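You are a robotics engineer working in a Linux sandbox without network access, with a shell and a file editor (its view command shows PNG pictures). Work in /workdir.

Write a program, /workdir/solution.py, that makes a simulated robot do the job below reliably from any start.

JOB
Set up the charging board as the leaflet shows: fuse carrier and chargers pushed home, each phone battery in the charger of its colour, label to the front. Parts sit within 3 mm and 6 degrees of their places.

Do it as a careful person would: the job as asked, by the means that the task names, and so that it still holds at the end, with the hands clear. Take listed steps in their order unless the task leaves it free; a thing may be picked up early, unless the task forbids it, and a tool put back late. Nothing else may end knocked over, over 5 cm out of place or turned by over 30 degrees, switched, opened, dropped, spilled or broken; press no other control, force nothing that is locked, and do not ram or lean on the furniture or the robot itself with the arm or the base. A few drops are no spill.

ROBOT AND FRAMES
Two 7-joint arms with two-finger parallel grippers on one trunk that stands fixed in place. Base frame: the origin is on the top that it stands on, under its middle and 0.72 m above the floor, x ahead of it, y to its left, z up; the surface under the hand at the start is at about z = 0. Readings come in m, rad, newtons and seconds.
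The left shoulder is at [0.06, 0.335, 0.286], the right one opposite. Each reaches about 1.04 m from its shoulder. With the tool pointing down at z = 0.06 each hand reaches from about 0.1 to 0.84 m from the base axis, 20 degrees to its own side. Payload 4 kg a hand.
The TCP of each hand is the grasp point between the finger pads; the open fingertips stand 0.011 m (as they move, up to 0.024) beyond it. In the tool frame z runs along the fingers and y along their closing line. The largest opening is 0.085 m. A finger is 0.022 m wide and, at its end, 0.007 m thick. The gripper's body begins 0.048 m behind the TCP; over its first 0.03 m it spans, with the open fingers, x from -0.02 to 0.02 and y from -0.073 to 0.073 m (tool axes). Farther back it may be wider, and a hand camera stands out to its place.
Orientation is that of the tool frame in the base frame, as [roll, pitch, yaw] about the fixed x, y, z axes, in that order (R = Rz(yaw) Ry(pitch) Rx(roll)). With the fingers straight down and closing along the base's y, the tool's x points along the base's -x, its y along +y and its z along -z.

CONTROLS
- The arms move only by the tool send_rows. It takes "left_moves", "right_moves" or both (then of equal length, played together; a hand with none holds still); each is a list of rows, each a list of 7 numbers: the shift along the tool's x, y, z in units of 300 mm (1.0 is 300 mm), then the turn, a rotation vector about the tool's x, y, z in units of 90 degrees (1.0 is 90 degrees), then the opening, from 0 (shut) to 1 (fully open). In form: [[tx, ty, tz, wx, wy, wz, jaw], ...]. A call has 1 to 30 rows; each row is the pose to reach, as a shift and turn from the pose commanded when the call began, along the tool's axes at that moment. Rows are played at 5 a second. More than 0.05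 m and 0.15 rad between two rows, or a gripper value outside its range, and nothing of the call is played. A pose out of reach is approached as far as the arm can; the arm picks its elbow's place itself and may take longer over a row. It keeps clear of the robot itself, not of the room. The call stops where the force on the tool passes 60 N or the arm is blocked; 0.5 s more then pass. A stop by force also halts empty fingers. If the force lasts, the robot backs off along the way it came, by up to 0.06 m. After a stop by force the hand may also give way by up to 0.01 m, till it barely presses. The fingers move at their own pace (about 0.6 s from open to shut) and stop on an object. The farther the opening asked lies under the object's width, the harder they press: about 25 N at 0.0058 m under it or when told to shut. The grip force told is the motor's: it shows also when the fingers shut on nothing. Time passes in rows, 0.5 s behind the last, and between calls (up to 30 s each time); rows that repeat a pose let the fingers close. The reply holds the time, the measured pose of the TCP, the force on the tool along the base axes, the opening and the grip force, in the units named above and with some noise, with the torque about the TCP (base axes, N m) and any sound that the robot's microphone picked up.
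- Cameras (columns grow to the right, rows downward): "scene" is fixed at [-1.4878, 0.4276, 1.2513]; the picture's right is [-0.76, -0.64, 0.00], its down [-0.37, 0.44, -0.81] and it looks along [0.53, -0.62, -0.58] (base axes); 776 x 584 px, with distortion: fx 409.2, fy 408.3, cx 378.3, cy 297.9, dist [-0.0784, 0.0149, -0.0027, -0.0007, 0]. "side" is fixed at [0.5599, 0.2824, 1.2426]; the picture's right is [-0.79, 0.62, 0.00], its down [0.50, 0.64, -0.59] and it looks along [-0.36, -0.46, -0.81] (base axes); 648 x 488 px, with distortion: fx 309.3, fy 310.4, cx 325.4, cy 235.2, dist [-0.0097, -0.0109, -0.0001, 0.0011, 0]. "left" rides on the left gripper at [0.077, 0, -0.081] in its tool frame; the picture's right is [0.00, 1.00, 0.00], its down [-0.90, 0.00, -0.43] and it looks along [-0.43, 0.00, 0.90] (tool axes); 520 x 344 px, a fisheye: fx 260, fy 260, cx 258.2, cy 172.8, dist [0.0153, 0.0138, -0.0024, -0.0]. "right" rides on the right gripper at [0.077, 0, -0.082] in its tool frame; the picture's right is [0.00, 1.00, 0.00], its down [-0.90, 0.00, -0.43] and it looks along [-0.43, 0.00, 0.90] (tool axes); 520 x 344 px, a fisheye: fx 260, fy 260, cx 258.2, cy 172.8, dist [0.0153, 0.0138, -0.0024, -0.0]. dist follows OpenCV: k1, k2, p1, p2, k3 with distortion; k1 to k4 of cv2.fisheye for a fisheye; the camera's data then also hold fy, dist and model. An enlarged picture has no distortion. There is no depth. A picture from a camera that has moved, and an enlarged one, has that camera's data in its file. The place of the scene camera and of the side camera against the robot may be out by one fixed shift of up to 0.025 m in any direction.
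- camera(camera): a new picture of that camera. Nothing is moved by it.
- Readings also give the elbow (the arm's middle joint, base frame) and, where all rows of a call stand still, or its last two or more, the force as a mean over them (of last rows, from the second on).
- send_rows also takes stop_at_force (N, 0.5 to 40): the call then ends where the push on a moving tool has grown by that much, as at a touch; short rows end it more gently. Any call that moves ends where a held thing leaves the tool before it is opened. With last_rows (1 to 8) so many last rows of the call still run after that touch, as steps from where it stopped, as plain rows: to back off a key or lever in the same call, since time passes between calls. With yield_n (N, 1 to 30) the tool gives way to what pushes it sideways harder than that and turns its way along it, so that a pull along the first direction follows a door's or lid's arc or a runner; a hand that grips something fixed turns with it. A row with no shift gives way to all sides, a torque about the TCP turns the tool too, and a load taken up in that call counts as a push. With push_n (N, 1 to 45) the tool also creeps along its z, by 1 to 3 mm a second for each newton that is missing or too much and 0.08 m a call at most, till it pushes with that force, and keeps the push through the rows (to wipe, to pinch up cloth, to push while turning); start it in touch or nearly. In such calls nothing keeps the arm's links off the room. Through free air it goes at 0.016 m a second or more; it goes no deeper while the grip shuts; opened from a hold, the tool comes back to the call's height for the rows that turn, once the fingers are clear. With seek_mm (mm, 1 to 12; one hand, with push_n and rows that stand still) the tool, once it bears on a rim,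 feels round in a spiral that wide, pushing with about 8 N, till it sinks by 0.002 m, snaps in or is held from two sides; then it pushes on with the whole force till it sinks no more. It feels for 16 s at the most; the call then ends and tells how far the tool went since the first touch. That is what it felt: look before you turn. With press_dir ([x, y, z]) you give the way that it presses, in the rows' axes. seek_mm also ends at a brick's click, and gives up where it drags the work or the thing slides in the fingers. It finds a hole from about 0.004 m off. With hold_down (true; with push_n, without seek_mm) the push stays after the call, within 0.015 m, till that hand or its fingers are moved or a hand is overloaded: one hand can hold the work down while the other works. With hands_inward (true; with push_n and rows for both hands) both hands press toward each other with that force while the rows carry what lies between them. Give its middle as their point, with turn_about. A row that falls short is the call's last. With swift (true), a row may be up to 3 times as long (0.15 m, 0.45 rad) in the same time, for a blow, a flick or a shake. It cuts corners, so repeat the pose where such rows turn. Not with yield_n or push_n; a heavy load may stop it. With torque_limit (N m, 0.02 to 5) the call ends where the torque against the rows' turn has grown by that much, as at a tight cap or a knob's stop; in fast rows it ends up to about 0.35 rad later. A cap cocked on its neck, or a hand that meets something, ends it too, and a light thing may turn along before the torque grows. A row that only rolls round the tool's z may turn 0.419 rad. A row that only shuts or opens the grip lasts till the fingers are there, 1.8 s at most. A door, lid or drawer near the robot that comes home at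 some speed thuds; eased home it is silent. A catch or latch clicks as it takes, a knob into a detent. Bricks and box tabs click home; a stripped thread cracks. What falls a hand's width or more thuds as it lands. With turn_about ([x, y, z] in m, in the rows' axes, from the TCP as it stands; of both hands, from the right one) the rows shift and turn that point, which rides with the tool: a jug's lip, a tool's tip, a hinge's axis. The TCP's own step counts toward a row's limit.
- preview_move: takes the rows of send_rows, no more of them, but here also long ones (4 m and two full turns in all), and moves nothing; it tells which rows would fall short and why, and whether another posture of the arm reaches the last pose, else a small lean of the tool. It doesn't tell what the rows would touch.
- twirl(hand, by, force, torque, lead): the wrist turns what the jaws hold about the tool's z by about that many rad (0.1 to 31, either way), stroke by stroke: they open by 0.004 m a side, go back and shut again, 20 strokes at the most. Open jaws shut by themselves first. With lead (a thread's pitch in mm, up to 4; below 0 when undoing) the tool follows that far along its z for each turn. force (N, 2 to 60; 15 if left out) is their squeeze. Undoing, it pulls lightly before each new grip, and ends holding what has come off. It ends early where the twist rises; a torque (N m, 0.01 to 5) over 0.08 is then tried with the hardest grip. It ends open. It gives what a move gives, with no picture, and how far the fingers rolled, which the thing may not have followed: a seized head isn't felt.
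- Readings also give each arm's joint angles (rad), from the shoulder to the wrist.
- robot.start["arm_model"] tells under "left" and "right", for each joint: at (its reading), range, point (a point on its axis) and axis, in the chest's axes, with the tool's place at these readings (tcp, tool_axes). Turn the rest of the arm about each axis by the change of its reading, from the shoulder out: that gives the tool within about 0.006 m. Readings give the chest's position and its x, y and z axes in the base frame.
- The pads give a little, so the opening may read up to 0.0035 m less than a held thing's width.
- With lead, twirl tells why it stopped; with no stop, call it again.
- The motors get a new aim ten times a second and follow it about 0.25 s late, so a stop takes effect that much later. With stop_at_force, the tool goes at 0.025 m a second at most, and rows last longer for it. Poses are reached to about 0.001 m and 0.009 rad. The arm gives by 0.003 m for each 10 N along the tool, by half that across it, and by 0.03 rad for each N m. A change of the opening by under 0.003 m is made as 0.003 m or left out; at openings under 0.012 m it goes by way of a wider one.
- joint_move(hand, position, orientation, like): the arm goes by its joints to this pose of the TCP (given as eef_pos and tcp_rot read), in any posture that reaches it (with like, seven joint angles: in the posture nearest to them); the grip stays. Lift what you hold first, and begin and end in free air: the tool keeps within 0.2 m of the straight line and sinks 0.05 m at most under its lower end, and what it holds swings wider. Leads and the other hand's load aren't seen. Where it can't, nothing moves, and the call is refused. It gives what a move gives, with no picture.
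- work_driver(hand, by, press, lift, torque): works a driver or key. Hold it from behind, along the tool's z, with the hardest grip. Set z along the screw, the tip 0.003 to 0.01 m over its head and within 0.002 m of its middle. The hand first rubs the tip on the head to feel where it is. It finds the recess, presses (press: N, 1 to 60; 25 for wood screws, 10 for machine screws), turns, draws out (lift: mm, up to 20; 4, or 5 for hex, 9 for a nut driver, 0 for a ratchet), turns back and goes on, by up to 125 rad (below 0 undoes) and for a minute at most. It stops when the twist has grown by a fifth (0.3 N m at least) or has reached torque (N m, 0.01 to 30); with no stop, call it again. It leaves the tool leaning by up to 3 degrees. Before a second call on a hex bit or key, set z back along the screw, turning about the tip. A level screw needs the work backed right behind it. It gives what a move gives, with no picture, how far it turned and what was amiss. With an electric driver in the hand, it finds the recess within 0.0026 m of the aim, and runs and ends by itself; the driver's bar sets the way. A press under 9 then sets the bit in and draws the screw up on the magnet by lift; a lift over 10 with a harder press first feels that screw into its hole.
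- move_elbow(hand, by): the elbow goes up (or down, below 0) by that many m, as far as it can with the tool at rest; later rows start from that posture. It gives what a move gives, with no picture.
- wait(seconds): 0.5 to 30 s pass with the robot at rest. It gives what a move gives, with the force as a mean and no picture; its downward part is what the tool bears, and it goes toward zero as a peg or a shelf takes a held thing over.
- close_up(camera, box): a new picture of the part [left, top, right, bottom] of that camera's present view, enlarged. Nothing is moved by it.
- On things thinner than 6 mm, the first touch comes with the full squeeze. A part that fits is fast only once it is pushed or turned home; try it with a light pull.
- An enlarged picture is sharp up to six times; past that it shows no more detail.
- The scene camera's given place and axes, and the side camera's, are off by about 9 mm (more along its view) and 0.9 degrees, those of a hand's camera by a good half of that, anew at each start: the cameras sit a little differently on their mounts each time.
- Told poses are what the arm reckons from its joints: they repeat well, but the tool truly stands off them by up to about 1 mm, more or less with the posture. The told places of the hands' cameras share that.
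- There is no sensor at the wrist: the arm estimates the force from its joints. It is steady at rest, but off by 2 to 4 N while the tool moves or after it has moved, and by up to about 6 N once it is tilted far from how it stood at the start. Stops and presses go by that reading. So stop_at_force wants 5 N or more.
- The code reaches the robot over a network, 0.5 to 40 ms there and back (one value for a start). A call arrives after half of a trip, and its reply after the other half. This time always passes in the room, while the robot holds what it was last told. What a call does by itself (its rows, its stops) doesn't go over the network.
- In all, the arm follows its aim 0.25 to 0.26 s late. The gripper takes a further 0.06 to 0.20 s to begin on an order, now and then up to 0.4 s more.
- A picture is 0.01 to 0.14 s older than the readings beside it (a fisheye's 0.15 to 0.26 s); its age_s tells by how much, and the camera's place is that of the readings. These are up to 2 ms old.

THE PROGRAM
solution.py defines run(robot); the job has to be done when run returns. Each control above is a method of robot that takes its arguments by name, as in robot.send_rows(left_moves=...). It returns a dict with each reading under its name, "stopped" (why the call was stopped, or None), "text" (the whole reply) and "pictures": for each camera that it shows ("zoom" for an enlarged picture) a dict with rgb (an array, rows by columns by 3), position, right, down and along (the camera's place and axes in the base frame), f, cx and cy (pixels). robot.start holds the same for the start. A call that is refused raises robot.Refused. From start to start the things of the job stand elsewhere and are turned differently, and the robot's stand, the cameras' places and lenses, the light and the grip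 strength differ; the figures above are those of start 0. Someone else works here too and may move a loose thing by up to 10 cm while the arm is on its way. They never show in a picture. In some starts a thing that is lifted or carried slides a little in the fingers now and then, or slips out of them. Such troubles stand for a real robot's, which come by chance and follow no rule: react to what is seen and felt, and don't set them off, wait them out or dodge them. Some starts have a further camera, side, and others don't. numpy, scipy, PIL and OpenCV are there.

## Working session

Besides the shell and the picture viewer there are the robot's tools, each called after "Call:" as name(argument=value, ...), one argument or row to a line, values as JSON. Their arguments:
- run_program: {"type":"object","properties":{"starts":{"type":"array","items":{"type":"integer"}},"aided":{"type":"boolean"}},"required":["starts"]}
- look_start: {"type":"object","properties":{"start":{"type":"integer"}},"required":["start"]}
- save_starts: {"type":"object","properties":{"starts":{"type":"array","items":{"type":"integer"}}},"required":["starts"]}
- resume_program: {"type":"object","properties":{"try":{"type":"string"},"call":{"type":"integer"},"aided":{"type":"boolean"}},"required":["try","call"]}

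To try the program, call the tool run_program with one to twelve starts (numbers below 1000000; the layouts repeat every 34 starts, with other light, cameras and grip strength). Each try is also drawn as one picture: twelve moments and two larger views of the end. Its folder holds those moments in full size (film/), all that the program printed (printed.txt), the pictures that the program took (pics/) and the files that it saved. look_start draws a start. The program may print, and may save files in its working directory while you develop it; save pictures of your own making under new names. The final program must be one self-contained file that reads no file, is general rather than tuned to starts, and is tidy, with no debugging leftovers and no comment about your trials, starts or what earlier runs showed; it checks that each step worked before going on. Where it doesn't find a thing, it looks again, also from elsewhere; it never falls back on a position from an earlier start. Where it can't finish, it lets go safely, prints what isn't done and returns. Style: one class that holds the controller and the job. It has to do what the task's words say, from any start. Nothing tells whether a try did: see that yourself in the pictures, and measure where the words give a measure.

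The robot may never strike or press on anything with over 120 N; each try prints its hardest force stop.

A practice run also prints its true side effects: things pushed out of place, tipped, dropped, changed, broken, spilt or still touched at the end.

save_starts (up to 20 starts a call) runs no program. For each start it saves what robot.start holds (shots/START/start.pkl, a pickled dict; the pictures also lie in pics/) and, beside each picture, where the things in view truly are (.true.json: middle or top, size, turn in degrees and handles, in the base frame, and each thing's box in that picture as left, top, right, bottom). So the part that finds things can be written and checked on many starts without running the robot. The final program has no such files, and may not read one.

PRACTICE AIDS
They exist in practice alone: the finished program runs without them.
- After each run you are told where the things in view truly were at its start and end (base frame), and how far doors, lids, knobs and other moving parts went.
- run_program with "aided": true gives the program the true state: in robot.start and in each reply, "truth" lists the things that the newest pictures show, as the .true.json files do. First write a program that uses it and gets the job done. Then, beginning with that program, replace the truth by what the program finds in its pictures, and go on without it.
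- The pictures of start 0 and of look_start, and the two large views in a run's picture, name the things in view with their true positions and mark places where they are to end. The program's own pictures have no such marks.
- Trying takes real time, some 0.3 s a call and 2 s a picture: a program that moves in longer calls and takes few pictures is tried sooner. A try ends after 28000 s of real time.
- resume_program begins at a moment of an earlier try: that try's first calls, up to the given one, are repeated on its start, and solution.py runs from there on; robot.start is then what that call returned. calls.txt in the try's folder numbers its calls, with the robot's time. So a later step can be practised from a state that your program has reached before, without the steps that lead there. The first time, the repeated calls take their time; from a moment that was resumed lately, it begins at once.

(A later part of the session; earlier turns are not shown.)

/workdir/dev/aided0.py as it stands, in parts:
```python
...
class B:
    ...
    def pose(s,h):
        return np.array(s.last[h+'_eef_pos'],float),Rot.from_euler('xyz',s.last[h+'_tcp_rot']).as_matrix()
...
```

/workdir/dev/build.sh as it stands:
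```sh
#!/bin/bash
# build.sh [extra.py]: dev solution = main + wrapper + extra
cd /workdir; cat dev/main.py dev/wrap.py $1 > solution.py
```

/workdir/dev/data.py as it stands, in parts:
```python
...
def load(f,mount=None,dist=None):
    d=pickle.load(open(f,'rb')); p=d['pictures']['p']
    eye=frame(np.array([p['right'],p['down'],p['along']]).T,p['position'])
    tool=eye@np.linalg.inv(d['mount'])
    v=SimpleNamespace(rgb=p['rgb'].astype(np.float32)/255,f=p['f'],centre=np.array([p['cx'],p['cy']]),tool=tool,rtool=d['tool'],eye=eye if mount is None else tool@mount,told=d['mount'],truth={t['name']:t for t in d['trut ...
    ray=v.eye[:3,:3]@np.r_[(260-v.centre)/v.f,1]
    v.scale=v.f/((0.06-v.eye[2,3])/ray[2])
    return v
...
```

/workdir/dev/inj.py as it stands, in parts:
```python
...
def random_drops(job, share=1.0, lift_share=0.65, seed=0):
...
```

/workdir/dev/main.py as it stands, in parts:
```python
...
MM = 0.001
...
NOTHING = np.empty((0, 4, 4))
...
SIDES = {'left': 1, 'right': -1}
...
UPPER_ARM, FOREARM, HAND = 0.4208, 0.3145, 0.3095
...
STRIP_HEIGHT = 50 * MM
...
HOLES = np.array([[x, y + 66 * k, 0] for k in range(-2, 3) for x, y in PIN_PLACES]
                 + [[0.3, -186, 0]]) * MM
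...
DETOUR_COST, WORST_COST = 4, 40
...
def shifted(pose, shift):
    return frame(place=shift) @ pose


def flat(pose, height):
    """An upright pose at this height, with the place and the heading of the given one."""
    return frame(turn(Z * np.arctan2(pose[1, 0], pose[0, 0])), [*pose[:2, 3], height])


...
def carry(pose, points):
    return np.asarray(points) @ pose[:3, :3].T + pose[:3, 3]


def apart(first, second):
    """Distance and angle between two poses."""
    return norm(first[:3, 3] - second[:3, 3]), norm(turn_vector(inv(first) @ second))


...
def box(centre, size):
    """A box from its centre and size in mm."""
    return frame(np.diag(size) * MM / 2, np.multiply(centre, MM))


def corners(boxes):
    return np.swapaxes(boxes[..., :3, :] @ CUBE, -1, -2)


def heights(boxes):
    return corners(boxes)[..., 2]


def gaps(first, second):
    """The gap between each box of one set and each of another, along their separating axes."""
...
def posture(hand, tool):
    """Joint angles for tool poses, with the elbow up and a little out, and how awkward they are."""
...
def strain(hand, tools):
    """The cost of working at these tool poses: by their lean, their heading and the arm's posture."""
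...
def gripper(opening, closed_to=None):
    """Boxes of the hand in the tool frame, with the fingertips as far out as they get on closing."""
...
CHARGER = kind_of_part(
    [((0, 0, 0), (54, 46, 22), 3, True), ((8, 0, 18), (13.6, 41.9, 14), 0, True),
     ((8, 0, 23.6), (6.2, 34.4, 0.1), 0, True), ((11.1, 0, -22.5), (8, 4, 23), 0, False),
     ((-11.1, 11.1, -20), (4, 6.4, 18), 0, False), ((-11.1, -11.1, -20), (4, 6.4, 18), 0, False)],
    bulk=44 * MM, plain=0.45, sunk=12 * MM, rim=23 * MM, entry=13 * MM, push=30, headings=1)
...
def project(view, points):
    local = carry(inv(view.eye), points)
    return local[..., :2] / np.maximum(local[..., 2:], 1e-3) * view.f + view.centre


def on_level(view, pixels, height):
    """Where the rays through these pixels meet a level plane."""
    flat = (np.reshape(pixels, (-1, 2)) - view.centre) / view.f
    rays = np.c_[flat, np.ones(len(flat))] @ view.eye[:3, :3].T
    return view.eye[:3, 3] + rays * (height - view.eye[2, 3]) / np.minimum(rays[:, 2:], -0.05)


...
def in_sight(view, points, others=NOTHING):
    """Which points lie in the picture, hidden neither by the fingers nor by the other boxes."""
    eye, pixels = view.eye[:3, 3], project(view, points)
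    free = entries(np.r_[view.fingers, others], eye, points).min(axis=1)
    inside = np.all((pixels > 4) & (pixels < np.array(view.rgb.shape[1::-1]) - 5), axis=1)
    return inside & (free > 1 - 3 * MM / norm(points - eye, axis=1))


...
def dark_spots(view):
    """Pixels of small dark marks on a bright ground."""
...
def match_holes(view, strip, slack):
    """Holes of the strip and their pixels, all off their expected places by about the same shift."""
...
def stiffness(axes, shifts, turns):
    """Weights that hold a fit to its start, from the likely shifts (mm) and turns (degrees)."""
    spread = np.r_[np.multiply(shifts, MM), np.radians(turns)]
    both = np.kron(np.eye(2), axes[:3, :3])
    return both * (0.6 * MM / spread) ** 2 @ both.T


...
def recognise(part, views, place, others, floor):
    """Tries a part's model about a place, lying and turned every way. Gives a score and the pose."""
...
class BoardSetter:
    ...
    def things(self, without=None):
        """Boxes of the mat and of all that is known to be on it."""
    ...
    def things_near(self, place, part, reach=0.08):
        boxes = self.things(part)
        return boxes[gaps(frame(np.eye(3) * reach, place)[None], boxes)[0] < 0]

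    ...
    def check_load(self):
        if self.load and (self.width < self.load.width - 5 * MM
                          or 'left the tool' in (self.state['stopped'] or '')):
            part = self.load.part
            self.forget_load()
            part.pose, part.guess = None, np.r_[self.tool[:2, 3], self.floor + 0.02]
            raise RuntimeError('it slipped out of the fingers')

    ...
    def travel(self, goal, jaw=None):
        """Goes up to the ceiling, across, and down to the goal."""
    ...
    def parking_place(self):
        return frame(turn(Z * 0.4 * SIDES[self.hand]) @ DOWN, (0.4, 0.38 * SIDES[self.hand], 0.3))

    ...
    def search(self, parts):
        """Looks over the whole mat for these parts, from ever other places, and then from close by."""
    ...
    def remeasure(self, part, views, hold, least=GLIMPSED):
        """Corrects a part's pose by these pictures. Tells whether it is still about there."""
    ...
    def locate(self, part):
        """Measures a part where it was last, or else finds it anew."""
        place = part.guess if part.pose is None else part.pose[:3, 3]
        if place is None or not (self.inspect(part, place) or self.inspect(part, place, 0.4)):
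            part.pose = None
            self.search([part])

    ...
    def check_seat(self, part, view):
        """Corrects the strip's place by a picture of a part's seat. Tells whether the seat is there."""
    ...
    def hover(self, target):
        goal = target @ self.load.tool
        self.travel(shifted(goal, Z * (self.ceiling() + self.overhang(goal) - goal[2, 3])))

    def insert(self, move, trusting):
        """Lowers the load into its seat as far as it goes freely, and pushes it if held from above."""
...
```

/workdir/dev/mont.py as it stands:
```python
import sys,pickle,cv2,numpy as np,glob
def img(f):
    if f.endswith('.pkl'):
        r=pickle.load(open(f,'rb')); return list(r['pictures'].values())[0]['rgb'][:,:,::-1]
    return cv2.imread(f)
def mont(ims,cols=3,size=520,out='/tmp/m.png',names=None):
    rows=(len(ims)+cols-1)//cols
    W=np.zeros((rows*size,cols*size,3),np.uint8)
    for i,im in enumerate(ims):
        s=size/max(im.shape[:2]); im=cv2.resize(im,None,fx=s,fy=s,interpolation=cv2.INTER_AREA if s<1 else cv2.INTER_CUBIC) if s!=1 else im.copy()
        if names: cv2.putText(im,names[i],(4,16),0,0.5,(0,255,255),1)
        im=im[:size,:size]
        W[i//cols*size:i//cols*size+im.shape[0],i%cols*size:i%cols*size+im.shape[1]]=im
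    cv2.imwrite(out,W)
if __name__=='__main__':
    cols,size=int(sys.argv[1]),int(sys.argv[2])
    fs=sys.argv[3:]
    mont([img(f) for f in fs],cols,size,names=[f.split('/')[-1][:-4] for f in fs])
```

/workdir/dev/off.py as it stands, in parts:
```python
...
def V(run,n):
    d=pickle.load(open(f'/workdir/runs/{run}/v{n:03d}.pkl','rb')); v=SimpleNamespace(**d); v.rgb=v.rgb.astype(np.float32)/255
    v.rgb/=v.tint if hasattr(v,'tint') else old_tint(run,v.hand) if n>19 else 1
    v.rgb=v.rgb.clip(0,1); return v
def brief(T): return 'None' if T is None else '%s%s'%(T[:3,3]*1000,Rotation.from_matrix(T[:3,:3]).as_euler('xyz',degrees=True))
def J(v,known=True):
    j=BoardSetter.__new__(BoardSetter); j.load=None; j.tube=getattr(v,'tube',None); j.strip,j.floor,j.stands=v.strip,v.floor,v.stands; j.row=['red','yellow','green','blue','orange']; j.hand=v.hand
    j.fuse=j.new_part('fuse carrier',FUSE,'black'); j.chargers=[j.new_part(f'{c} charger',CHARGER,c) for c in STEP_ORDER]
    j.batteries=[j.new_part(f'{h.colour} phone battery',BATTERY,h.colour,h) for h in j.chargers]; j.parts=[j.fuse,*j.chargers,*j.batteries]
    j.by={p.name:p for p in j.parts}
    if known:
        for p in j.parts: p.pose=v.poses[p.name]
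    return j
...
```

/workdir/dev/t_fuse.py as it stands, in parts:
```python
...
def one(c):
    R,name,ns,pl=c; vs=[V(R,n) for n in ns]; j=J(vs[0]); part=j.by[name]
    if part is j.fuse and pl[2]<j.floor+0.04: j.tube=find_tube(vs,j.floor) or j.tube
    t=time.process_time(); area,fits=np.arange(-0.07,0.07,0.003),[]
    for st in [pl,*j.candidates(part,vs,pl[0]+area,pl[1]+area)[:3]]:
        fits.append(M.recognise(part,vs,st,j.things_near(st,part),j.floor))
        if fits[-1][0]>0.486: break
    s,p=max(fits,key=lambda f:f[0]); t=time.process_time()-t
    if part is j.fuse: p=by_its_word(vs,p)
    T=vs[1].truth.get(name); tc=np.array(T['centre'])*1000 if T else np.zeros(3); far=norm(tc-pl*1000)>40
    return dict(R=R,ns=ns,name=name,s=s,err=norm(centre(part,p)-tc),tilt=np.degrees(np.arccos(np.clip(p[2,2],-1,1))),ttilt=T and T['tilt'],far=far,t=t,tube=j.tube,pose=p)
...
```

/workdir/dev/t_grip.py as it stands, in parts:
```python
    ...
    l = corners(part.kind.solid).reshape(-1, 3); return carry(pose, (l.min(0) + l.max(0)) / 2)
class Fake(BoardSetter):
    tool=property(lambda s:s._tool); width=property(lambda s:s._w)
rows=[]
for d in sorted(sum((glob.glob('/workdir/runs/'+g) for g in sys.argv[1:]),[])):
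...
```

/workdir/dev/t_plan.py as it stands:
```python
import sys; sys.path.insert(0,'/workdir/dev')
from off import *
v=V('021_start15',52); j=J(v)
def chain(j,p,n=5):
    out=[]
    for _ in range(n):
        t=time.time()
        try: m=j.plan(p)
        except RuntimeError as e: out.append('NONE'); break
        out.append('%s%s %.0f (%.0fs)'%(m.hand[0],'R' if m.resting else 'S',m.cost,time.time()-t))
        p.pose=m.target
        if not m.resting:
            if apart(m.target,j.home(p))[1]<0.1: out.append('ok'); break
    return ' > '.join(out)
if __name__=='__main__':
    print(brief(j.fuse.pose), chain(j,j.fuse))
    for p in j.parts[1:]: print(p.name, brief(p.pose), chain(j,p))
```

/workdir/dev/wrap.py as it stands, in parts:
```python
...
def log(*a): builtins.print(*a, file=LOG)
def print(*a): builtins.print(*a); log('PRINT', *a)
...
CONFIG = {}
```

```bash
cd /workdir; dev/e <<'EOF'
rep("DETOUR_COST, WORST_COST = 4, 40","DETOUR_COST, FAIR_COST, WORST_COST = 4, 20, 100")
rep("STRIP_HEIGHT = 50 * MM","STRIP_HEIGHT, MAT_HEIGHT = 50 * MM, 12 * MM")
rep('''    """The cost of working at these tool poses: by their lean, their heading and the arm's posture."""''',
'''    """The cost of working at these tool poses: by lean, heading, posture and the other arm's room."""''')
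rep('''    cost, usable = np.full(len(tools), np.inf), lean < 1.1
''','''    wrists = tools[:, :3, 3] - HAND / 2 * tools[:, :3, 2]
    cost, usable = np.full(len(tools), np.inf), (lean < 1.1) & (SIDES[hand] * wrists[:, 1] > -0.22)
''')
rep('''    cost[usable] = ((lean[usable] / 0.55) ** 2 + 1.6 * (1 + low[:, 0, 0]) + awkward.max(axis=0) / 2
                    + WORST_COST * wraps)''','''    cost[usable] = ((lean[usable] / 0.55) ** 2 + 1.6 * (1 + low[:, 0, 0]) + awkward.max(axis=0) / 2
                    + 2 * FAIR_COST * wraps)''')
cut('def match_holes(','    spot, hole = np.nonzero','''def match_holes(view, strip, slack, others=NOTHING):
    """Holes of the strip and their pixels, all off their expected places by about the same shift."""
    spots, holes = dark_spots(view), HOLES
    if len(others):
        holes = HOLES[in_sight(view, carry(strip, HOLES), others)]
    offset = carry(inv(strip), on_level(view, spots, strip[2, 3]))[:, None] - holes
''')
rep("    return HOLES[hole], spots[spot]","    return holes[hole], spots[spot]")
rep("def recognise(part, views, place, others, floor):","def recognise(part, views, place, others, ground):")
rep("        sinking = floor - heights(pose @ part.kind.cores).min()\n","        sinking = -gaps(pose @ part.kind.cores, ground).min()\n")
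rep("        drop = heights(level @ part.kind.solid).min() - floor\n","        drop = gaps(level @ part.kind.solid, ground).min()\n")
rep("np.array([5, 15, 28, 40, 55, 70, 85, 100])","np.array([-7, 5, 15, 28, 40, 55, 70, 85, 100])")
rep("self.things_near(start, part), self.floor))","self.things_near(start, part), self.ground))")
rep('''        self.strip, self.floor, self.row, self.stands, self.tube = None, 12 * MM, None, [], None
''','''        self.strip, self.row, self.stands, self.tube = None, None, [], None
        self.floor, self.ground = MAT_HEIGHT, NOTHING
''')
rep('''        """Boxes of the mat and of all that is known to be on it."""
        boxes = [box((400, 0, self.floor / MM - 50), (2000, 2000, 100)), *self.stands]
''','''        """Boxes of all that is known to be on the table. The ground may be brushed, so it lies low."""
        boxes = [*shifted(self.ground, -Z * 1.3 * MM), *self.stands]
''')
rep("        return np.array(boxes)\n","        return np.reshape(boxes, (-1, 4, 4))\n")
rep("top = max(heights(self.things()).max(), self.floor + STRIP_HEIGHT)","top = heights(self.things()).max(initial=self.floor + STRIP_HEIGHT)")
rep('''            camera.error, self.floor = camera.error @ error, self.strip[2, 3] - STRIP_HEIGHT
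''','''            camera.error, self.floor = camera.error @ error, self.strip[2, 3] - STRIP_HEIGHT
            self.ground = flat(self.strip, self.floor) @ np.array([
                box((0, 0, -62), (2000, 2000, 100)), box((-80, -20, -50), (340, 800, 100))])
''')
rep("        things = self.things(part)[1:]\n","        things = self.things(part)[len(self.ground):]\n")
cut('''        """Goes by the joints, through free air''','''    def travel(''','''        """Goes by the joints into the arm's usual posture, if need be by way of the parking place."""
        def swing(pose):
            self.state = self.robot.joint_move(
                hand=self.hand, position=pose[:3, 3].tolist(), like=posture(self.hand, pose)[0].tolist(),
                orientation=Rotation.from_matrix(pose[:3, :3]).as_euler('xyz').tolist())
            self.check_load()

        try:
            swing(goal)
        except self.robot.Refused:
            swing(self.parking_place())
            swing(goal)

''')
rep('''        for x, aside, angle in ((0.36, 0, 0), (0.48, 0, 0.4), (0.3, 0.06, -0.4)):''','''        for x, aside, angle, farthest in ((0.36, 0, 0, 0.38), (0.48, 0, 0.4, 0.52), (0.28, 0.06, -0.4, 0.52)):''')
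rep("for y in (0.38, 0.24, 0.1)]","for y in np.arange(farthest, 0, -0.14)]")
rep("area = np.arange(0.16, 0.6, 0.005), np.arange(-0.52, 0.52, 0.005)","area = np.arange(0.14, 0.6, 0.005), np.arange(-farthest - 0.1, farthest + 0.1, 0.005)")
rep('''"""Looks over the whole mat for these parts''','''"""Looks over the mat and about it for these parts''')
cut('''    def check_strip(self, part):''','''            self.locate(anchor)''','''    def anchor(self, part):
        """The seated charger nearest to a part's seat, or None."""
        return min((charger for charger in self.chargers if charger.done), default=None,
                   key=lambda charger: apart(self.home(charger), self.home(part))[0])

    def check_strip(self, part):
        """Measures the strip anew, by a seated charger or else by its holes."""
        anchor = self.anchor(part)
        if anchor:
''')
cut('''    def check_seat(self, part, view):''','''    def hover(''','''    def check_seat(self, part, view):
        """Corrects the strip's place by its holes or a seated charger. Tells whether they were seen."""
        holes, pixels = match_holes(view, self.strip, 7 * MM, np.r_[self.things(), self.carried()])
        marks, anchor = carry(self.strip, holes), self.anchor(part)
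        if part.host or len(holes) < 2:
            if not anchor:
                return False
            home = anchor.pose = self.home(anchor)
            if not self.remeasure(anchor, [view], stiffness(home, (2, 2, 2), (0.3, 0.3, 0.5))):
                return False
            slot = CHARGER.boxes[2, None, :3, 3]
            marks, pixels = carry(home, slot), project(view, carry(anchor.pose, slot))
        shift = np.median(on_level(view, pixels, marks[0, 2]) - marks, axis=0)
        self.strip = shifted(self.strip, shift)
        return True

''')
rep('''        others = self.things_near(part.pose[:3, 3], part)
        if self.load:
            others = np.r_[others, self.tool @ inv(self.load.tool) @ self.load.part.kind.solid]
''','''        others = np.r_[self.things_near(part.pose[:3, 3], part), self.carried()]
''')
cut('''    def overhang(self, tools):''','''    def home(self''','''    def carried(self):
        """Boxes of the load."""
        return self.tool @ inv(self.load.tool) @ self.load.part.kind.solid if self.load else NOTHING

    def overhang(self, tools):
        """How far the hand and its load hang below the grasp point at these poses."""
        boxes = np.r_[gripper(self.width), inv(self.tool) @ self.carried()]
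        return -(tools[..., 2, :3] @ corners(boxes).reshape(-1, 3).T).min()

''')
rep('''        at_start = [pinch.cost for pinch in options] + strain(hand, pose @ tools)
''','''        repeats = sum(norm(pose @ tools - tried, axis=(1, 2)) < 0.3 for tried in part.tried)
        at_start = ([pinch.cost for pinch in options] + strain(hand, pose @ tools)
                    + 2 * DETOUR_COST * np.maximum(0, repeats - 1))
''')
rep("guess=None, held=False","guess=None, tried=[], held=False")
rep("            if moves[-1].cost < WORST_COST / 2:","            if moves[-1].cost < FAIR_COST:")
rep('''            raise RuntimeError('the fingers cannot get at it')
''','''            raise RuntimeError('the fingers cannot get at it')
        part.tried.append(part.pose @ move.tool)
''')
EOF
python3 - <<'EOF'
s=open('/workdir/dev/off.py').read()
s=s.replace("j.hand=v.hand\n","j.hand=v.hand; j.ground=flat(v.strip,v.floor)@np.array([box((0,0,-62),(2000,2000,100)),box((-80,-20,-50),(340,800,100))]); j.__class__=Fake; j._tool=v.tool; j._w=0.085\n")
s=s.replace("def J(v","class Fake(BoardSetter):\n    tool=property(lambda s:s._tool); width=property(lambda s:s._w)\ndef J(v")
s=s.replace("for p in j.parts: p.pose=v.poses[p.name]","for p in j.parts: p.pose=v.poses[p.name]; p.done=p.pose is not None and apart(p.pose,j.home(p))[0]<0.003")
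open('/workdir/dev/off.py','w').write(s)
EOF
sed -i 's/j.things_near(st,part),j.floor)/j.things_near(st,part),j.ground)/' dev/t_fuse.py
cat > dev/t_seat.py <<'EOF'
import sys,re,glob; sys.path.insert(0,'/workdir/dev')
from off import *
from collections import defaultdict
S=defaultdict(list)
for d in sorted(glob.glob('/workdir/runs/02[0-4]*')):
    R=d.split('/')[-1]
    for l in open(d+'/log.txt'):
        m=re.match(r'  snap .* v(\d+)',l)
        if m: n=int(m[1])
        if l.startswith('  check_seat'):
            v=V(R,n); j=J(v); p=j.by[v.load[0]]; p.held=True; p.done=False; j.load=SimpleNamespace(part=p,tool=v.load[1])
            k=len(match_holes(v,j.strip,7*MM,np.r_[j.things(),j.carried()])[0])
            ok=j.check_seat(p,v); sh=norm((j.strip-v.strip)[:3,3])*1000
            if not p.host: S[p.name].append(k)
            if sh>2 or not ok or (k<2 and not p.host): print(R,n,p.name,k,ok,'%.1f'%sh,j.strip[:2,3]*1000)
for k in S: print(k,np.bincount(S[k]))
EOF
python3 dev/t_seat.py
cat > /tmp/t.py <<'EOF'
import sys,re; sys.path.insert(0,'/workdir/dev')
from off import *
from t_plan import chain
for run,n,name in (('024_start5',136,'yellow phone battery'),('024_start24',139,'yellow phone battery'),('024_start24',152,'yellow phone battery'),('024_start33',184,'orange phone battery')):
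    v=V(run,n); j=J(v); p=j.by[name]
    print(name,brief(p.pose),chain(j,p))
EOF
python3 /tmp/t.py
```

```text
021_start31 107 orange phone battery 0 True 2.7 [458.7  -9.8]
023_start23 75 red charger 1 True 0.3 [458.8  -9.1]
023_start30 75 red charger 0 True 0.6 [459.5 -11.5]
024_start24 118 green charger 0 True 1.0 [459.6 -12.1]
024_start24 119 green charger 0 False 0.0 [466.3  -9.9]
024_start24 120 green charger 0 False 0.0 [466.3  -9.9]
024_start27 169 blue phone battery 0 False 0.0 [459.6 -11.1]
024_start33 96 red charger 0 True 0.9 [460.1 -10. ]
024_start33 102 red charger 0 True 0.7 [459.8 -10. ]
024_start33 139 green charger 0 True 0.8 [460.5 -11. ]
024_start5 55 fuse carrier 1 False 0.0 [460.1 -10.5]
fuse carrier [ 0  1  0  4 18 10  4  1  1  1]
yellow charger [ 0  0  0  0  2  0  1  0 10  5  5]
red charger [ 3  1 10  4  1  3]
orange charger [ 0  0  2  1  0 12  8]
blue charger [ 0  0  0  1  0 12  8]
green charger [ 4  0 13  6]
yellow phone battery [ 344.3 -195.5   23.1][179.7  72.1 179.7] rR 14 (7s) > rS 13 (0s) > ok
yellow phone battery [367.   -3.5  14.2][99.5 88.8 25.2] rR 18 (8s) > rS 14 (0s) > ok
yellow phone battery [305.  -67.6  13.8][63.9 88.7 19.4] rR 24 (15s) > rS 14 (0s) > ok
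orange phone battery [ 344.3 -337.6   21. ][ -85.3   67.7 -179.3] rR 18 (7s) > rS 14 (0s) > ok
```

```bash
cd /workdir; cat > dev/drops.py <<'EOF'
import sys,re,glob,numpy as np
for d in sorted(sum((glob.glob('/workdir/runs/'+g) for g in sys.argv[1:]),[])):
    out='== '+d.split('/')[-1];cur=None;prev=''
    for l in open(d+'/log.txt'):
        l=l.strip()
        if l.startswith('INJECT'): cur=' '.join(l.split('[')[0].split()[2:]); out+='\n'+cur[:10]+':'; prev=''; continue
        if l.startswith('fit '): cur=None
        if cur is None:
            if l.startswith('PRINT'): out+='\n'+l
            continue
        s=''
        if l.startswith('inspect') and cur+' True' in l:
            m=re.search(r'c\[(.*?)\] TRUE \[(.*?)\] yaw (\S+) tilt (\S+)',l)
            a,b=np.array(m[1].split(),float),np.array(m[2].split(),float); e=np.linalg.norm(a-b); s=' @%d,%d,%d/t%s'%(*b,m[4])+('(e%.0f)'%e if e>2.5 else '')
            if s[:10]==prev[:10] and s.split('/')[0]==prev.split('/')[0]: s=''
            else: prev=s
        elif l.startswith('plan') and 'cost' in l:
            m=re.search(r'(left|right) cost (\S+) open (\S+) rest (\S+)',l); s=' %s%s%.0f'%(m[1][0],'R' if m[4]=='True' else 'S',float(m[2]))
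        elif l.startswith('PRINT') and 'slipped' not in l: s=' !'+l.split(': ')[-1][:14]
        elif l.startswith(('gauge','press','search')): s=' '+l[:5]
        out+=s
    print('\n'.join(x[:260] for x in out.split('\n') if len(x.split())>5 or '!' in x or x.startswith(('=','PR'))))
EOF
cat > /tmp/x.py <<'EOF'
CONFIG['setup'] = lambda job: random_drops(job)
EOF
cat dev/inj.py /tmp/x.py > /tmp/extra.py; dev/build.sh /tmp/extra.py
```

```text
(no output)
```

Call:
run_program(
  starts=[33,28,29,32],
  aided=true,
)

```text
start 33: the program ran to its end; ended at 3128 s after 2083 calls; force stops 0; side effects: none; picture: runs/026_start33/film.png
truly, at the start (base frame, m): red phone battery middle [0.322, -0.351, 0.039], turned -90.0 degrees; yellow phone battery middle [0.322, -0.195, 0.039], turned -90.0 degrees; green phone battery middle [0.322, -0.403, 0.039], turned -90.0 degrees; blue phone battery middle [0.322, -0.247, 0.039], turned -90.0 degrees; orange phone battery middle [0.322, -0.299, 0.039], turned -90.0 degrees; fuse carrier middle [0.44, -0.36, 0.03], turned -90.0 degrees; red charger middle [0.322, 0.195, 0.044], turned -90.0 degrees; yellow charger middle [0.322, 0.055, 0.044], turned -90.0 degrees; green charger middle [0.322, 0.335, 0.044], turned -90.0 degrees; blue charger middle [0.322, 0.125, 0.044], turned -90.0 degrees; orange charger middle [0.322, 0.265, 0.044], turned -90.0 degrees; charging strip middle [0.458, -0.03, 0.037], turned -90.0 degrees; grey work mat middle [0.38, -0.03, 0.019], turned -90.0 degrees; charging leaflet middle [0.675, -0.03, 0.133], turned -90.0 degrees; glue tube middle [0.63, 0.25, 0.042], turned -90.0 degrees; paste jar middle [0.63, 0.34, 0.036], turned -90.0 degrees
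truly, at the end (base frame, m): red phone battery middle [0.468, 0.121, 0.111], turned -90.0 degrees; yellow phone battery middle [0.467, 0.057, 0.089], turned -90.0 degrees; green phone battery middle [0.468, -0.011, 0.111], turned -90.0 degrees; blue phone battery middle [0.468, -0.076, 0.111], turned -90.0 degrees; orange phone battery middle [0.468, -0.143, 0.111], turned -90.0 degrees; fuse carrier middle [0.46, -0.197, 0.061], turned -90.0 degrees; red charger middle [0.46, 0.121, 0.069], turned -90.0 degrees; yellow charger middle [0.293, -0.076, 0.039], turned -44.0 degrees; green charger middle [0.46, -0.011, 0.069], turned -90.0 degrees; blue charger middle [0.46, -0.077, 0.069], turned -90.0 degrees; orange charger middle [0.46, -0.143, 0.069], turned -90.0 degrees; blue cloth middle [0.273, 0.469, 0.021], its own corners [[0.346, 0.557, 0.001], [0.238, 0.537, 0.001], [0.216, 0.378, 0.001], [0.391, 0.474, 0.015]], 22% lying open; paste jar middle [0.63, 0.34, 0.036], turned -90.0 degrees; glue tube middle [0.63, 0.25, 0.042], turned -90.0 degrees; service tray middle [0.62, 0.56, 0.015], turned -90.0 degrees; contact spray can middle [0.735, 0.363, 0.062], turned -90.0 degrees
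fuse carrier: it slipped out of the fingers; looking again
fuse carrier: it found no way there; nothing moved; looking again
yellow charger: it slipped out of the fingers; looking again
yellow charger: the fingers did not close on it; looking again
yellow charger: the fingers did not close on it; looking again
yellow charger: the fingers did not close on it; looking again
yellow charger: the fingers did not close on it; looking again
yellow charger: it found no way there; nothing moved; looking again
yellow charger: it found no way there; nothing moved; looking again
yellow charger: the arm fell short (None); looking again
yellow charger: the arm fell short (None); looking again
yellow charger: it found no way there; nothing moved; looking again
GAVE UP the yellow charger could not be fitted
red charger: it slipped out of the fingers; looking again
orange charger: it slipped out of the fingers; looking again
blue charger: it slipped out of the fingers; looking again
green charger: it slipped out of the fingers; looking again
green charger: the fingers did not close on it; looking again
green charger: the fingers did not close on it; looking again
yellow phone battery: it slipped out of the fingers; looking again
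red phone battery: it slipped out of the fingers; looking again
orange phone battery: it slipped out of the fingers; looking again
orange phone battery: it does not look seated; looking again
blue phone battery: it slipped out of the fingers; looking again
green phone battery: it slipped out of the fingers; looking again
green phone battery: it is no longer where it was; looking again
yellow phone battery: it does not look seated; looking again
yellow phone battery: it does not look seated; looking again
Not done: yellow charger

start 28: the program ran to its end; ended at 1075 s after 955 calls; force stops 0; side effects: none; picture: runs/026_start28/film.png
truly, at the start (base frame, m): red phone battery middle [0.322, -0.351, 0.039], turned -90.0 degrees; yellow phone battery middle [0.322, -0.195, 0.039], turned -90.0 degrees; green phone battery middle [0.322, -0.403, 0.039], turned -90.0 degrees; blue phone battery middle [0.322, -0.247, 0.039], turned -90.0 degrees; orange phone battery middle [0.322, -0.299, 0.039], turned -90.0 degrees; fuse carrier middle [0.44, -0.36, 0.03], turned -90.0 degrees; red charger middle [0.322, 0.195, 0.044], turned -90.0 degrees; yellow charger middle [0.322, 0.055, 0.044], turned -90.0 degrees; green charger middle [0.322, 0.335, 0.044], turned -90.0 degrees; blue charger middle [0.322, 0.125, 0.044], turned -90.0 degrees; orange charger middle [0.322, 0.265, 0.044], turned -90.0 degrees; charging strip middle [0.458, -0.03, 0.037], turned -90.0 degrees; grey work mat middle [0.38, -0.03, 0.019], turned -90.0 degrees; charging leaflet middle [0.675, -0.03, 0.133], turned -90.0 degrees
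truly, at the end (base frame, m): red phone battery middle [0.467, 0.122, 0.111], turned -90.0 degrees; yellow phone battery middle [0.467, 0.055, 0.111], turned -90.0 degrees; green phone battery middle [0.467, -0.011, 0.111], turned -90.0 degrees; blue phone battery middle [0.467, -0.076, 0.111], turned -89.0 degrees; orange phone battery middle [0.467, -0.142, 0.111], turned -90.0 degrees; fuse carrier middle [0.46, -0.197, 0.062], turned -89.0 degrees; red charger middle [0.459, 0.121, 0.069], turned -90.0 degrees; yellow charger middle [0.459, 0.055, 0.069], turned -90.0 degrees; green charger middle [0.459, -0.011, 0.069], turned -90.0 degrees; blue charger middle [0.459, -0.077, 0.069], turned -90.0 degrees; orange charger middle [0.46, -0.143, 0.069], turned -90.0 degrees; blue cloth middle [0.273, 0.469, 0.021], its own corners [[0.346, 0.557, 0.001], [0.238, 0.537, 0.001], [0.216, 0.378, 0.001], [0.391, 0.474, 0.015]], 22% lying open; paste jar middle [0.63, 0.34, 0.036], turned -90.0 degrees; glue tube middle [0.63, 0.25, 0.042], turned -90.0 degrees; service tray middle [0.62, 0.56, 0.015], turned -90.0 degrees; contact spray can middle [0.735, 0.363, 0.062], turned -90.0 degrees
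fuse carrier: it slipped out of the fingers; looking again
yellow charger: it slipped out of the fingers; looking again
red charger: it slipped out of the fingers; looking again
orange charger: it slipped out of the fingers; looking again
blue charger: it slipped out of the fingers; looking again
green charger: it slipped out of the fingers; looking again
yellow phone battery: it slipped out of the fingers; looking again
red phone battery: it slipped out of the fingers; looking again
orange phone battery: it slipped out of the fingers; looking again
blue phone battery: it slipped out of the fingers; looking again
green phone battery: it slipped out of the fingers; looking again
The charging board is set up.

start 29: the program ran to its end; ended at 1152 s after 1034 calls; force stops 0; side effects: none; picture: runs/026_start29/film.png
truly, at the start (base frame, m): red phone battery middle [0.322, -0.351, 0.039], turned -90.0 degrees; yellow phone battery middle [0.322, -0.195, 0.039], turned -90.0 degrees; green phone battery middle [0.322, -0.403, 0.039], turned -90.0 degrees; blue phone battery middle [0.322, -0.247, 0.039], turned -90.0 degrees; orange phone battery middle [0.322, -0.299, 0.039], turned -90.0 degrees; fuse carrier middle [0.44, -0.36, 0.03], turned -90.0 degrees; red charger middle [0.322, 0.195, 0.044], turned -90.0 degrees; yellow charger middle [0.322, 0.055, 0.044], turned -90.0 degrees; green charger middle [0.322, 0.335, 0.044], turned -90.0 degrees; blue charger middle [0.322, 0.125, 0.044], turned -90.0 degrees; orange charger middle [0.322, 0.265, 0.044], turned -90.0 degrees; charging strip middle [0.458, -0.03, 0.037], turned -90.0 degrees; grey work mat middle [0.38, -0.03, 0.019], turned -90.0 degrees; charging leaflet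 middle [0.675, -0.03, 0.133], turned -90.0 degrees; glue tube middle [0.63, 0.25, 0.042], turned -90.0 degrees
truly, at the end (base frame, m): red phone battery middle [0.468, 0.122, 0.111], turned -90.0 degrees; yellow phone battery middle [0.468, 0.055, 0.111], turned -90.0 degrees; green phone battery middle [0.468, -0.011, 0.111], turned -90.0 degrees; blue phone battery middle [0.468, -0.076, 0.111], turned -90.0 degrees; orange phone battery middle [0.468, -0.143, 0.111], turned -90.0 degrees; fuse carrier middle [0.46, -0.197, 0.061], turned -90.0 degrees; red charger middle [0.46, 0.121, 0.069], turned -90.0 degrees; yellow charger middle [0.46, 0.055, 0.069], turned -90.0 degrees; green charger middle [0.46, -0.011, 0.069], turned -90.0 degrees; blue charger middle [0.46, -0.077, 0.069], turned -90.0 degrees; orange charger middle [0.46, -0.143, 0.069], turned -90.0 degrees; blue cloth middle [0.273, 0.469, 0.021], its own corners [[0.346, 0.557, 0.001], [0.238, 0.537, 0.001], [0.216, 0.378, 0.001], [0.391, 0.474, 0.015]], 22% lying open; paste jar middle [0.63, 0.34, 0.036], turned -90.0 degrees; glue tube middle [0.63, 0.25, 0.042], turned -90.0 degrees; service tray middle [0.62, 0.56, 0.015], turned -90.0 degrees; contact spray can middle [0.735, 0.363, 0.062], turned -90.0 degrees
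fuse carrier: it slipped out of the fingers; looking again
yellow charger: it slipped out of the fingers; looking again
red charger: it slipped out of the fingers; looking again
orange charger: it slipped out of the fingers; looking again
blue charger: it slipped out of the fingers; looking again
green charger: it slipped out of the fingers; looking again
yellow phone battery: it slipped out of the fingers; looking again
red phone battery: it slipped out of the fingers; looking again
orange phone battery: it slipped out of the fingers; looking again
blue phone battery: it slipped out of the fingers; looking again
green phone battery: it slipped out of the fingers; looking again
The charging board is set up.

start 32: the program ran to its end; ended at 3777 s after 2463 calls; force stops 0; side effects: none; picture: runs/026_start32/film.png
truly, at the start (base frame, m): red phone battery middle [0.322, -0.351, 0.039], turned -90.0 degrees; yellow phone battery middle [0.322, -0.195, 0.039], turned -90.0 degrees; green phone battery middle [0.322, -0.403, 0.039], turned -90.0 degrees; blue phone battery middle [0.322, -0.247, 0.039], turned -90.0 degrees; orange phone battery middle [0.322, -0.299, 0.039], turned -90.0 degrees; fuse carrier middle [0.44, -0.36, 0.03], turned -90.0 degrees; red charger middle [0.322, 0.195, 0.044], turned -90.0 degrees; yellow charger middle [0.322, 0.055, 0.044], turned -90.0 degrees; green charger middle [0.322, 0.335, 0.044], turned -90.0 degrees; blue charger middle [0.322, 0.125, 0.044], turned -90.0 degrees; orange charger middle [0.322, 0.265, 0.044], turned -90.0 degrees; charging strip middle [0.458, -0.03, 0.037], turned -90.0 degrees; charging leaflet middle [0.675, -0.03, 0.133], turned -90.0 degrees; grey work mat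 middle [0.38, -0.03, 0.019], turned -90.0 degrees; glue tube middle [0.63, 0.25, 0.042], turned -90.0 degrees
truly, at the end (base frame, m): red phone battery middle [0.467, 0.12, 0.089], turned -90.0 degrees; yellow phone battery middle [0.468, 0.056, 0.111], turned -90.0 degrees; green phone battery middle [0.468, -0.01, 0.111], turned -90.0 degrees; blue phone battery middle [0.467, -0.078, 0.089], turned -90.0 degrees; orange phone battery middle [0.468, -0.143, 0.111], turned -90.0 degrees; fuse carrier middle [0.46, -0.196, 0.061], turned -89.0 degrees; red charger middle [0.296, -0.091, 0.039], turned -103.0 degrees; yellow charger middle [0.46, 0.056, 0.069], turned -90.0 degrees; green charger middle [0.46, -0.01, 0.069], turned -90.0 degrees; blue charger middle [0.356, -0.024, 0.039], turned -135.0 degrees; orange charger middle [0.46, -0.143, 0.069], turned -90.0 degrees; blue cloth middle [0.273, 0.469, 0.021], its own corners [[0.346, 0.557, 0.001], [0.238, 0.537, 0.001], [0.216, 0.378, 0.001], [0.391, 0.474, 0.015]], 22% lying open; paste jar middle [0.63, 0.34, 0.036], turned -90.0 degrees; glue tube middle [0.63, 0.25, 0.042], turned -90.0 degrees; service tray middle [0.62, 0.56, 0.015], turned -90.0 degrees; contact spray can middle [0.735, 0.363, 0.062], turned -90.0 degrees
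ger: it slipped out of the fingers; looking again
red charger: the fingers did not close on it; looking again
red charger: the fingers did not close on it; looking again
red charger: the fingers did not close on it; looking again
red charger: the fingers did not close on it; looking again
red charger: the fingers did not close on it; looking again
red charger: the fingers did not close on it; looking again
red charger: the fingers did not close on it; looking again
red charger: the fingers did not close on it; looking again
red charger: the fingers did not close on it; looking again
red charger: the fingers did not close on it; looking again
GAVE UP the red charger could not be fitted
orange charger: it slipped out of the fingers; looking again
orange charger: its seat is not where it was; looking again
orange charger: it slipped out of the fingers; looking again
orange charger: not to be seen: orange charger; looking again
orange charger: something is in the way of the fingers; looking again
orange charger: something is in the way of the fingers; looking again
blue charger: it slipped out of the fingers; looking again
blue charger: the fingers did not close on it; looking again
blue charger: the fingers did not close on it; looking again
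blue charger: the fingers did not close on it; looking again
blue charger: the fingers did not close on it; looking again
blue charger: the fingers did not close on it; looking again
blue charger: the fingers did not close on it; looking again
blue charger: the fingers did not close on it; looking again
blue charger: the fingers did not close on it; looking again
blue charger: the fingers did not close on it; looking again
blue charger: the fingers did not close on it; looking again
GAVE UP the blue charger could not be fitted
green charger: it slipped out of the fingers; looking again
yellow phone battery: it slipped out of the fingers; looking again
red phone battery: it slipped out of the fingers; looking again
orange phone battery: it slipped out of the fingers; looking again
blue phone battery: it slipped out of the fingers; looking again
blue phone battery: it found no way there; nothing moved; looking again
blue phone battery: it found no way there; nothing moved; looking again
blue phone battery: something is in the way of the fingers; looking again
green phone battery: it slipped out of the fingers; looking again
green phone battery: the fingers cannot get at it; looking again
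Not done: red charger, blue charger
```

```bash
cd /workdir; python3 dev/drops.py '026*'
```

```text
== 026_start28
red phone : @317,-341,51/t20 rS5 @467,122,111/t0(e3)
PRINT The charging board is set up.
== 026_start29
yellow pho: @355,-96,29/t90 rS10 @468,55,111/t0 press
red phone : @384,-147,39/t0 rS2 @468,122,111/t0
orange pho: @339,-324,23/t90 rR18 @290,-80,15/t90 rS15 @468,-143,111/t0 press
green phon: @310,-459,17/t90 rS10 @468,-11,111/t0 press
PRINT The charging board is set up.
== 026_start32
red charge: @377,142,40/t79 lR12 @296,-80,39/t90 lS9 !the fingers di lS9 !the fingers di lS14 !the fingers di @297,-81,39/t90 lS14 !the fingers di @297,-82,39/t90 lS17 !the fingers di @298,-82,39/t90 lR12 !the fingers di @298,-83,39/t90 lR13 !the fingers di lR
PRINT GAVE UP the red charger could not be fitted
orange cha: @374,112,48/t117 lR15 @351,-19,35/t90 rS14 !its seat is no @351,-18,35/t90 rS14 searc !orange charger @374,-11,37/t46 searc rS5 !something is i searc rS4 !something is i searc rS5 @460,-142,75/t0 press @460,-142,69/t0
blue charg: @353,-30,38/t154 searc rR17 @354,-24,39/t90 rS12 !the fingers di rS12 !the fingers di rS13 !the fingers di @354,-25,39/t90 rS13 !the fingers di @354,-24,39/t90 rS19 !the fingers di @355,-24,39/t90 rR14 !the fingers di @355,-25,39/t90 rR14 !the fing
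PRINT GAVE UP the blue charger could not be fitted
red phone : @322,-351,39/t0 rS5 @467,120,89/t0
blue phone: @306,-247,41/t45 rS13 !it found no wa @306,-246,41/t44 rS8 !it found no wa @314,-246,43/t20 rS6 @468,-96,93/t35(e11) rS5 !something is i rS5 @467,-78,89/t0
green phon: @345,-468,3/t90 !the fingers ca rS16 @468,-10,111/t0 press
PRINT Not done: red charger, blue charger
== 026_start33
fuse carri: @499,-339,20/t90 searc rS15 @460,-196,67/t0 rS3 !it found no wa rS3 @460,-196,61/t0
yellow cha: @383,72,53/t126 searc lR16 @296,-79,39/t90 lS9 !the fingers di lS9 !the fingers di lS13 !the fingers di lS13 !the fingers di @348,-145,39/t90 lR13 @293,-76,39/t90 lS12 !it found no wa lS12 !it found no wa lS13 !the arm fell s lS13 !the arm fell s l
PRINT GAVE UP the yellow charger could not be fitted
red charge: @379,124,48/t139 lR14 @355,-120,39/t90 lS14 @460,122,76/t0 press @460,122,69/t0
green char: @373,111,39/t90 rS14 !the fingers di rS14 !the fingers di rS15 @460,-11,75/t0 press @460,-11,73/t1 press @460,-11,69/t0
red phone : @439,36,89/t0 lS2 @468,121,111/t0
orange pho: @279,-344,15/t90 rR65 @350,-121,15/t90 lR21 @350,-119,15/t90 lR21 @350,-121,15/t90 lS23 gauge @454,-148,111/t180 rR18 @347,-121,29/t90 rS9 gauge @468,-143,111/t0 rS2 gauge @468,-142,111/t0 !it does not lo
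green phon: @306,-414,46/t44 rR28 @351,-119,15/t90 rR19 @350,-121,15/t90 lR21 @350,-119,15/t90 rS22 gauge gauge @468,-11,111/t180 rR19 !it is no longe rR18 @350,-118,29/t90 rS14 @469,-10,111/t180 rR19 @350,-122,29/t90 rS10 @468,-11,111/t0 press
PRINT yellow phone battery: it does not look seated; looking again
PRINT yellow phone battery: it does not look seated; looking again
PRINT Not done: yellow charger
```

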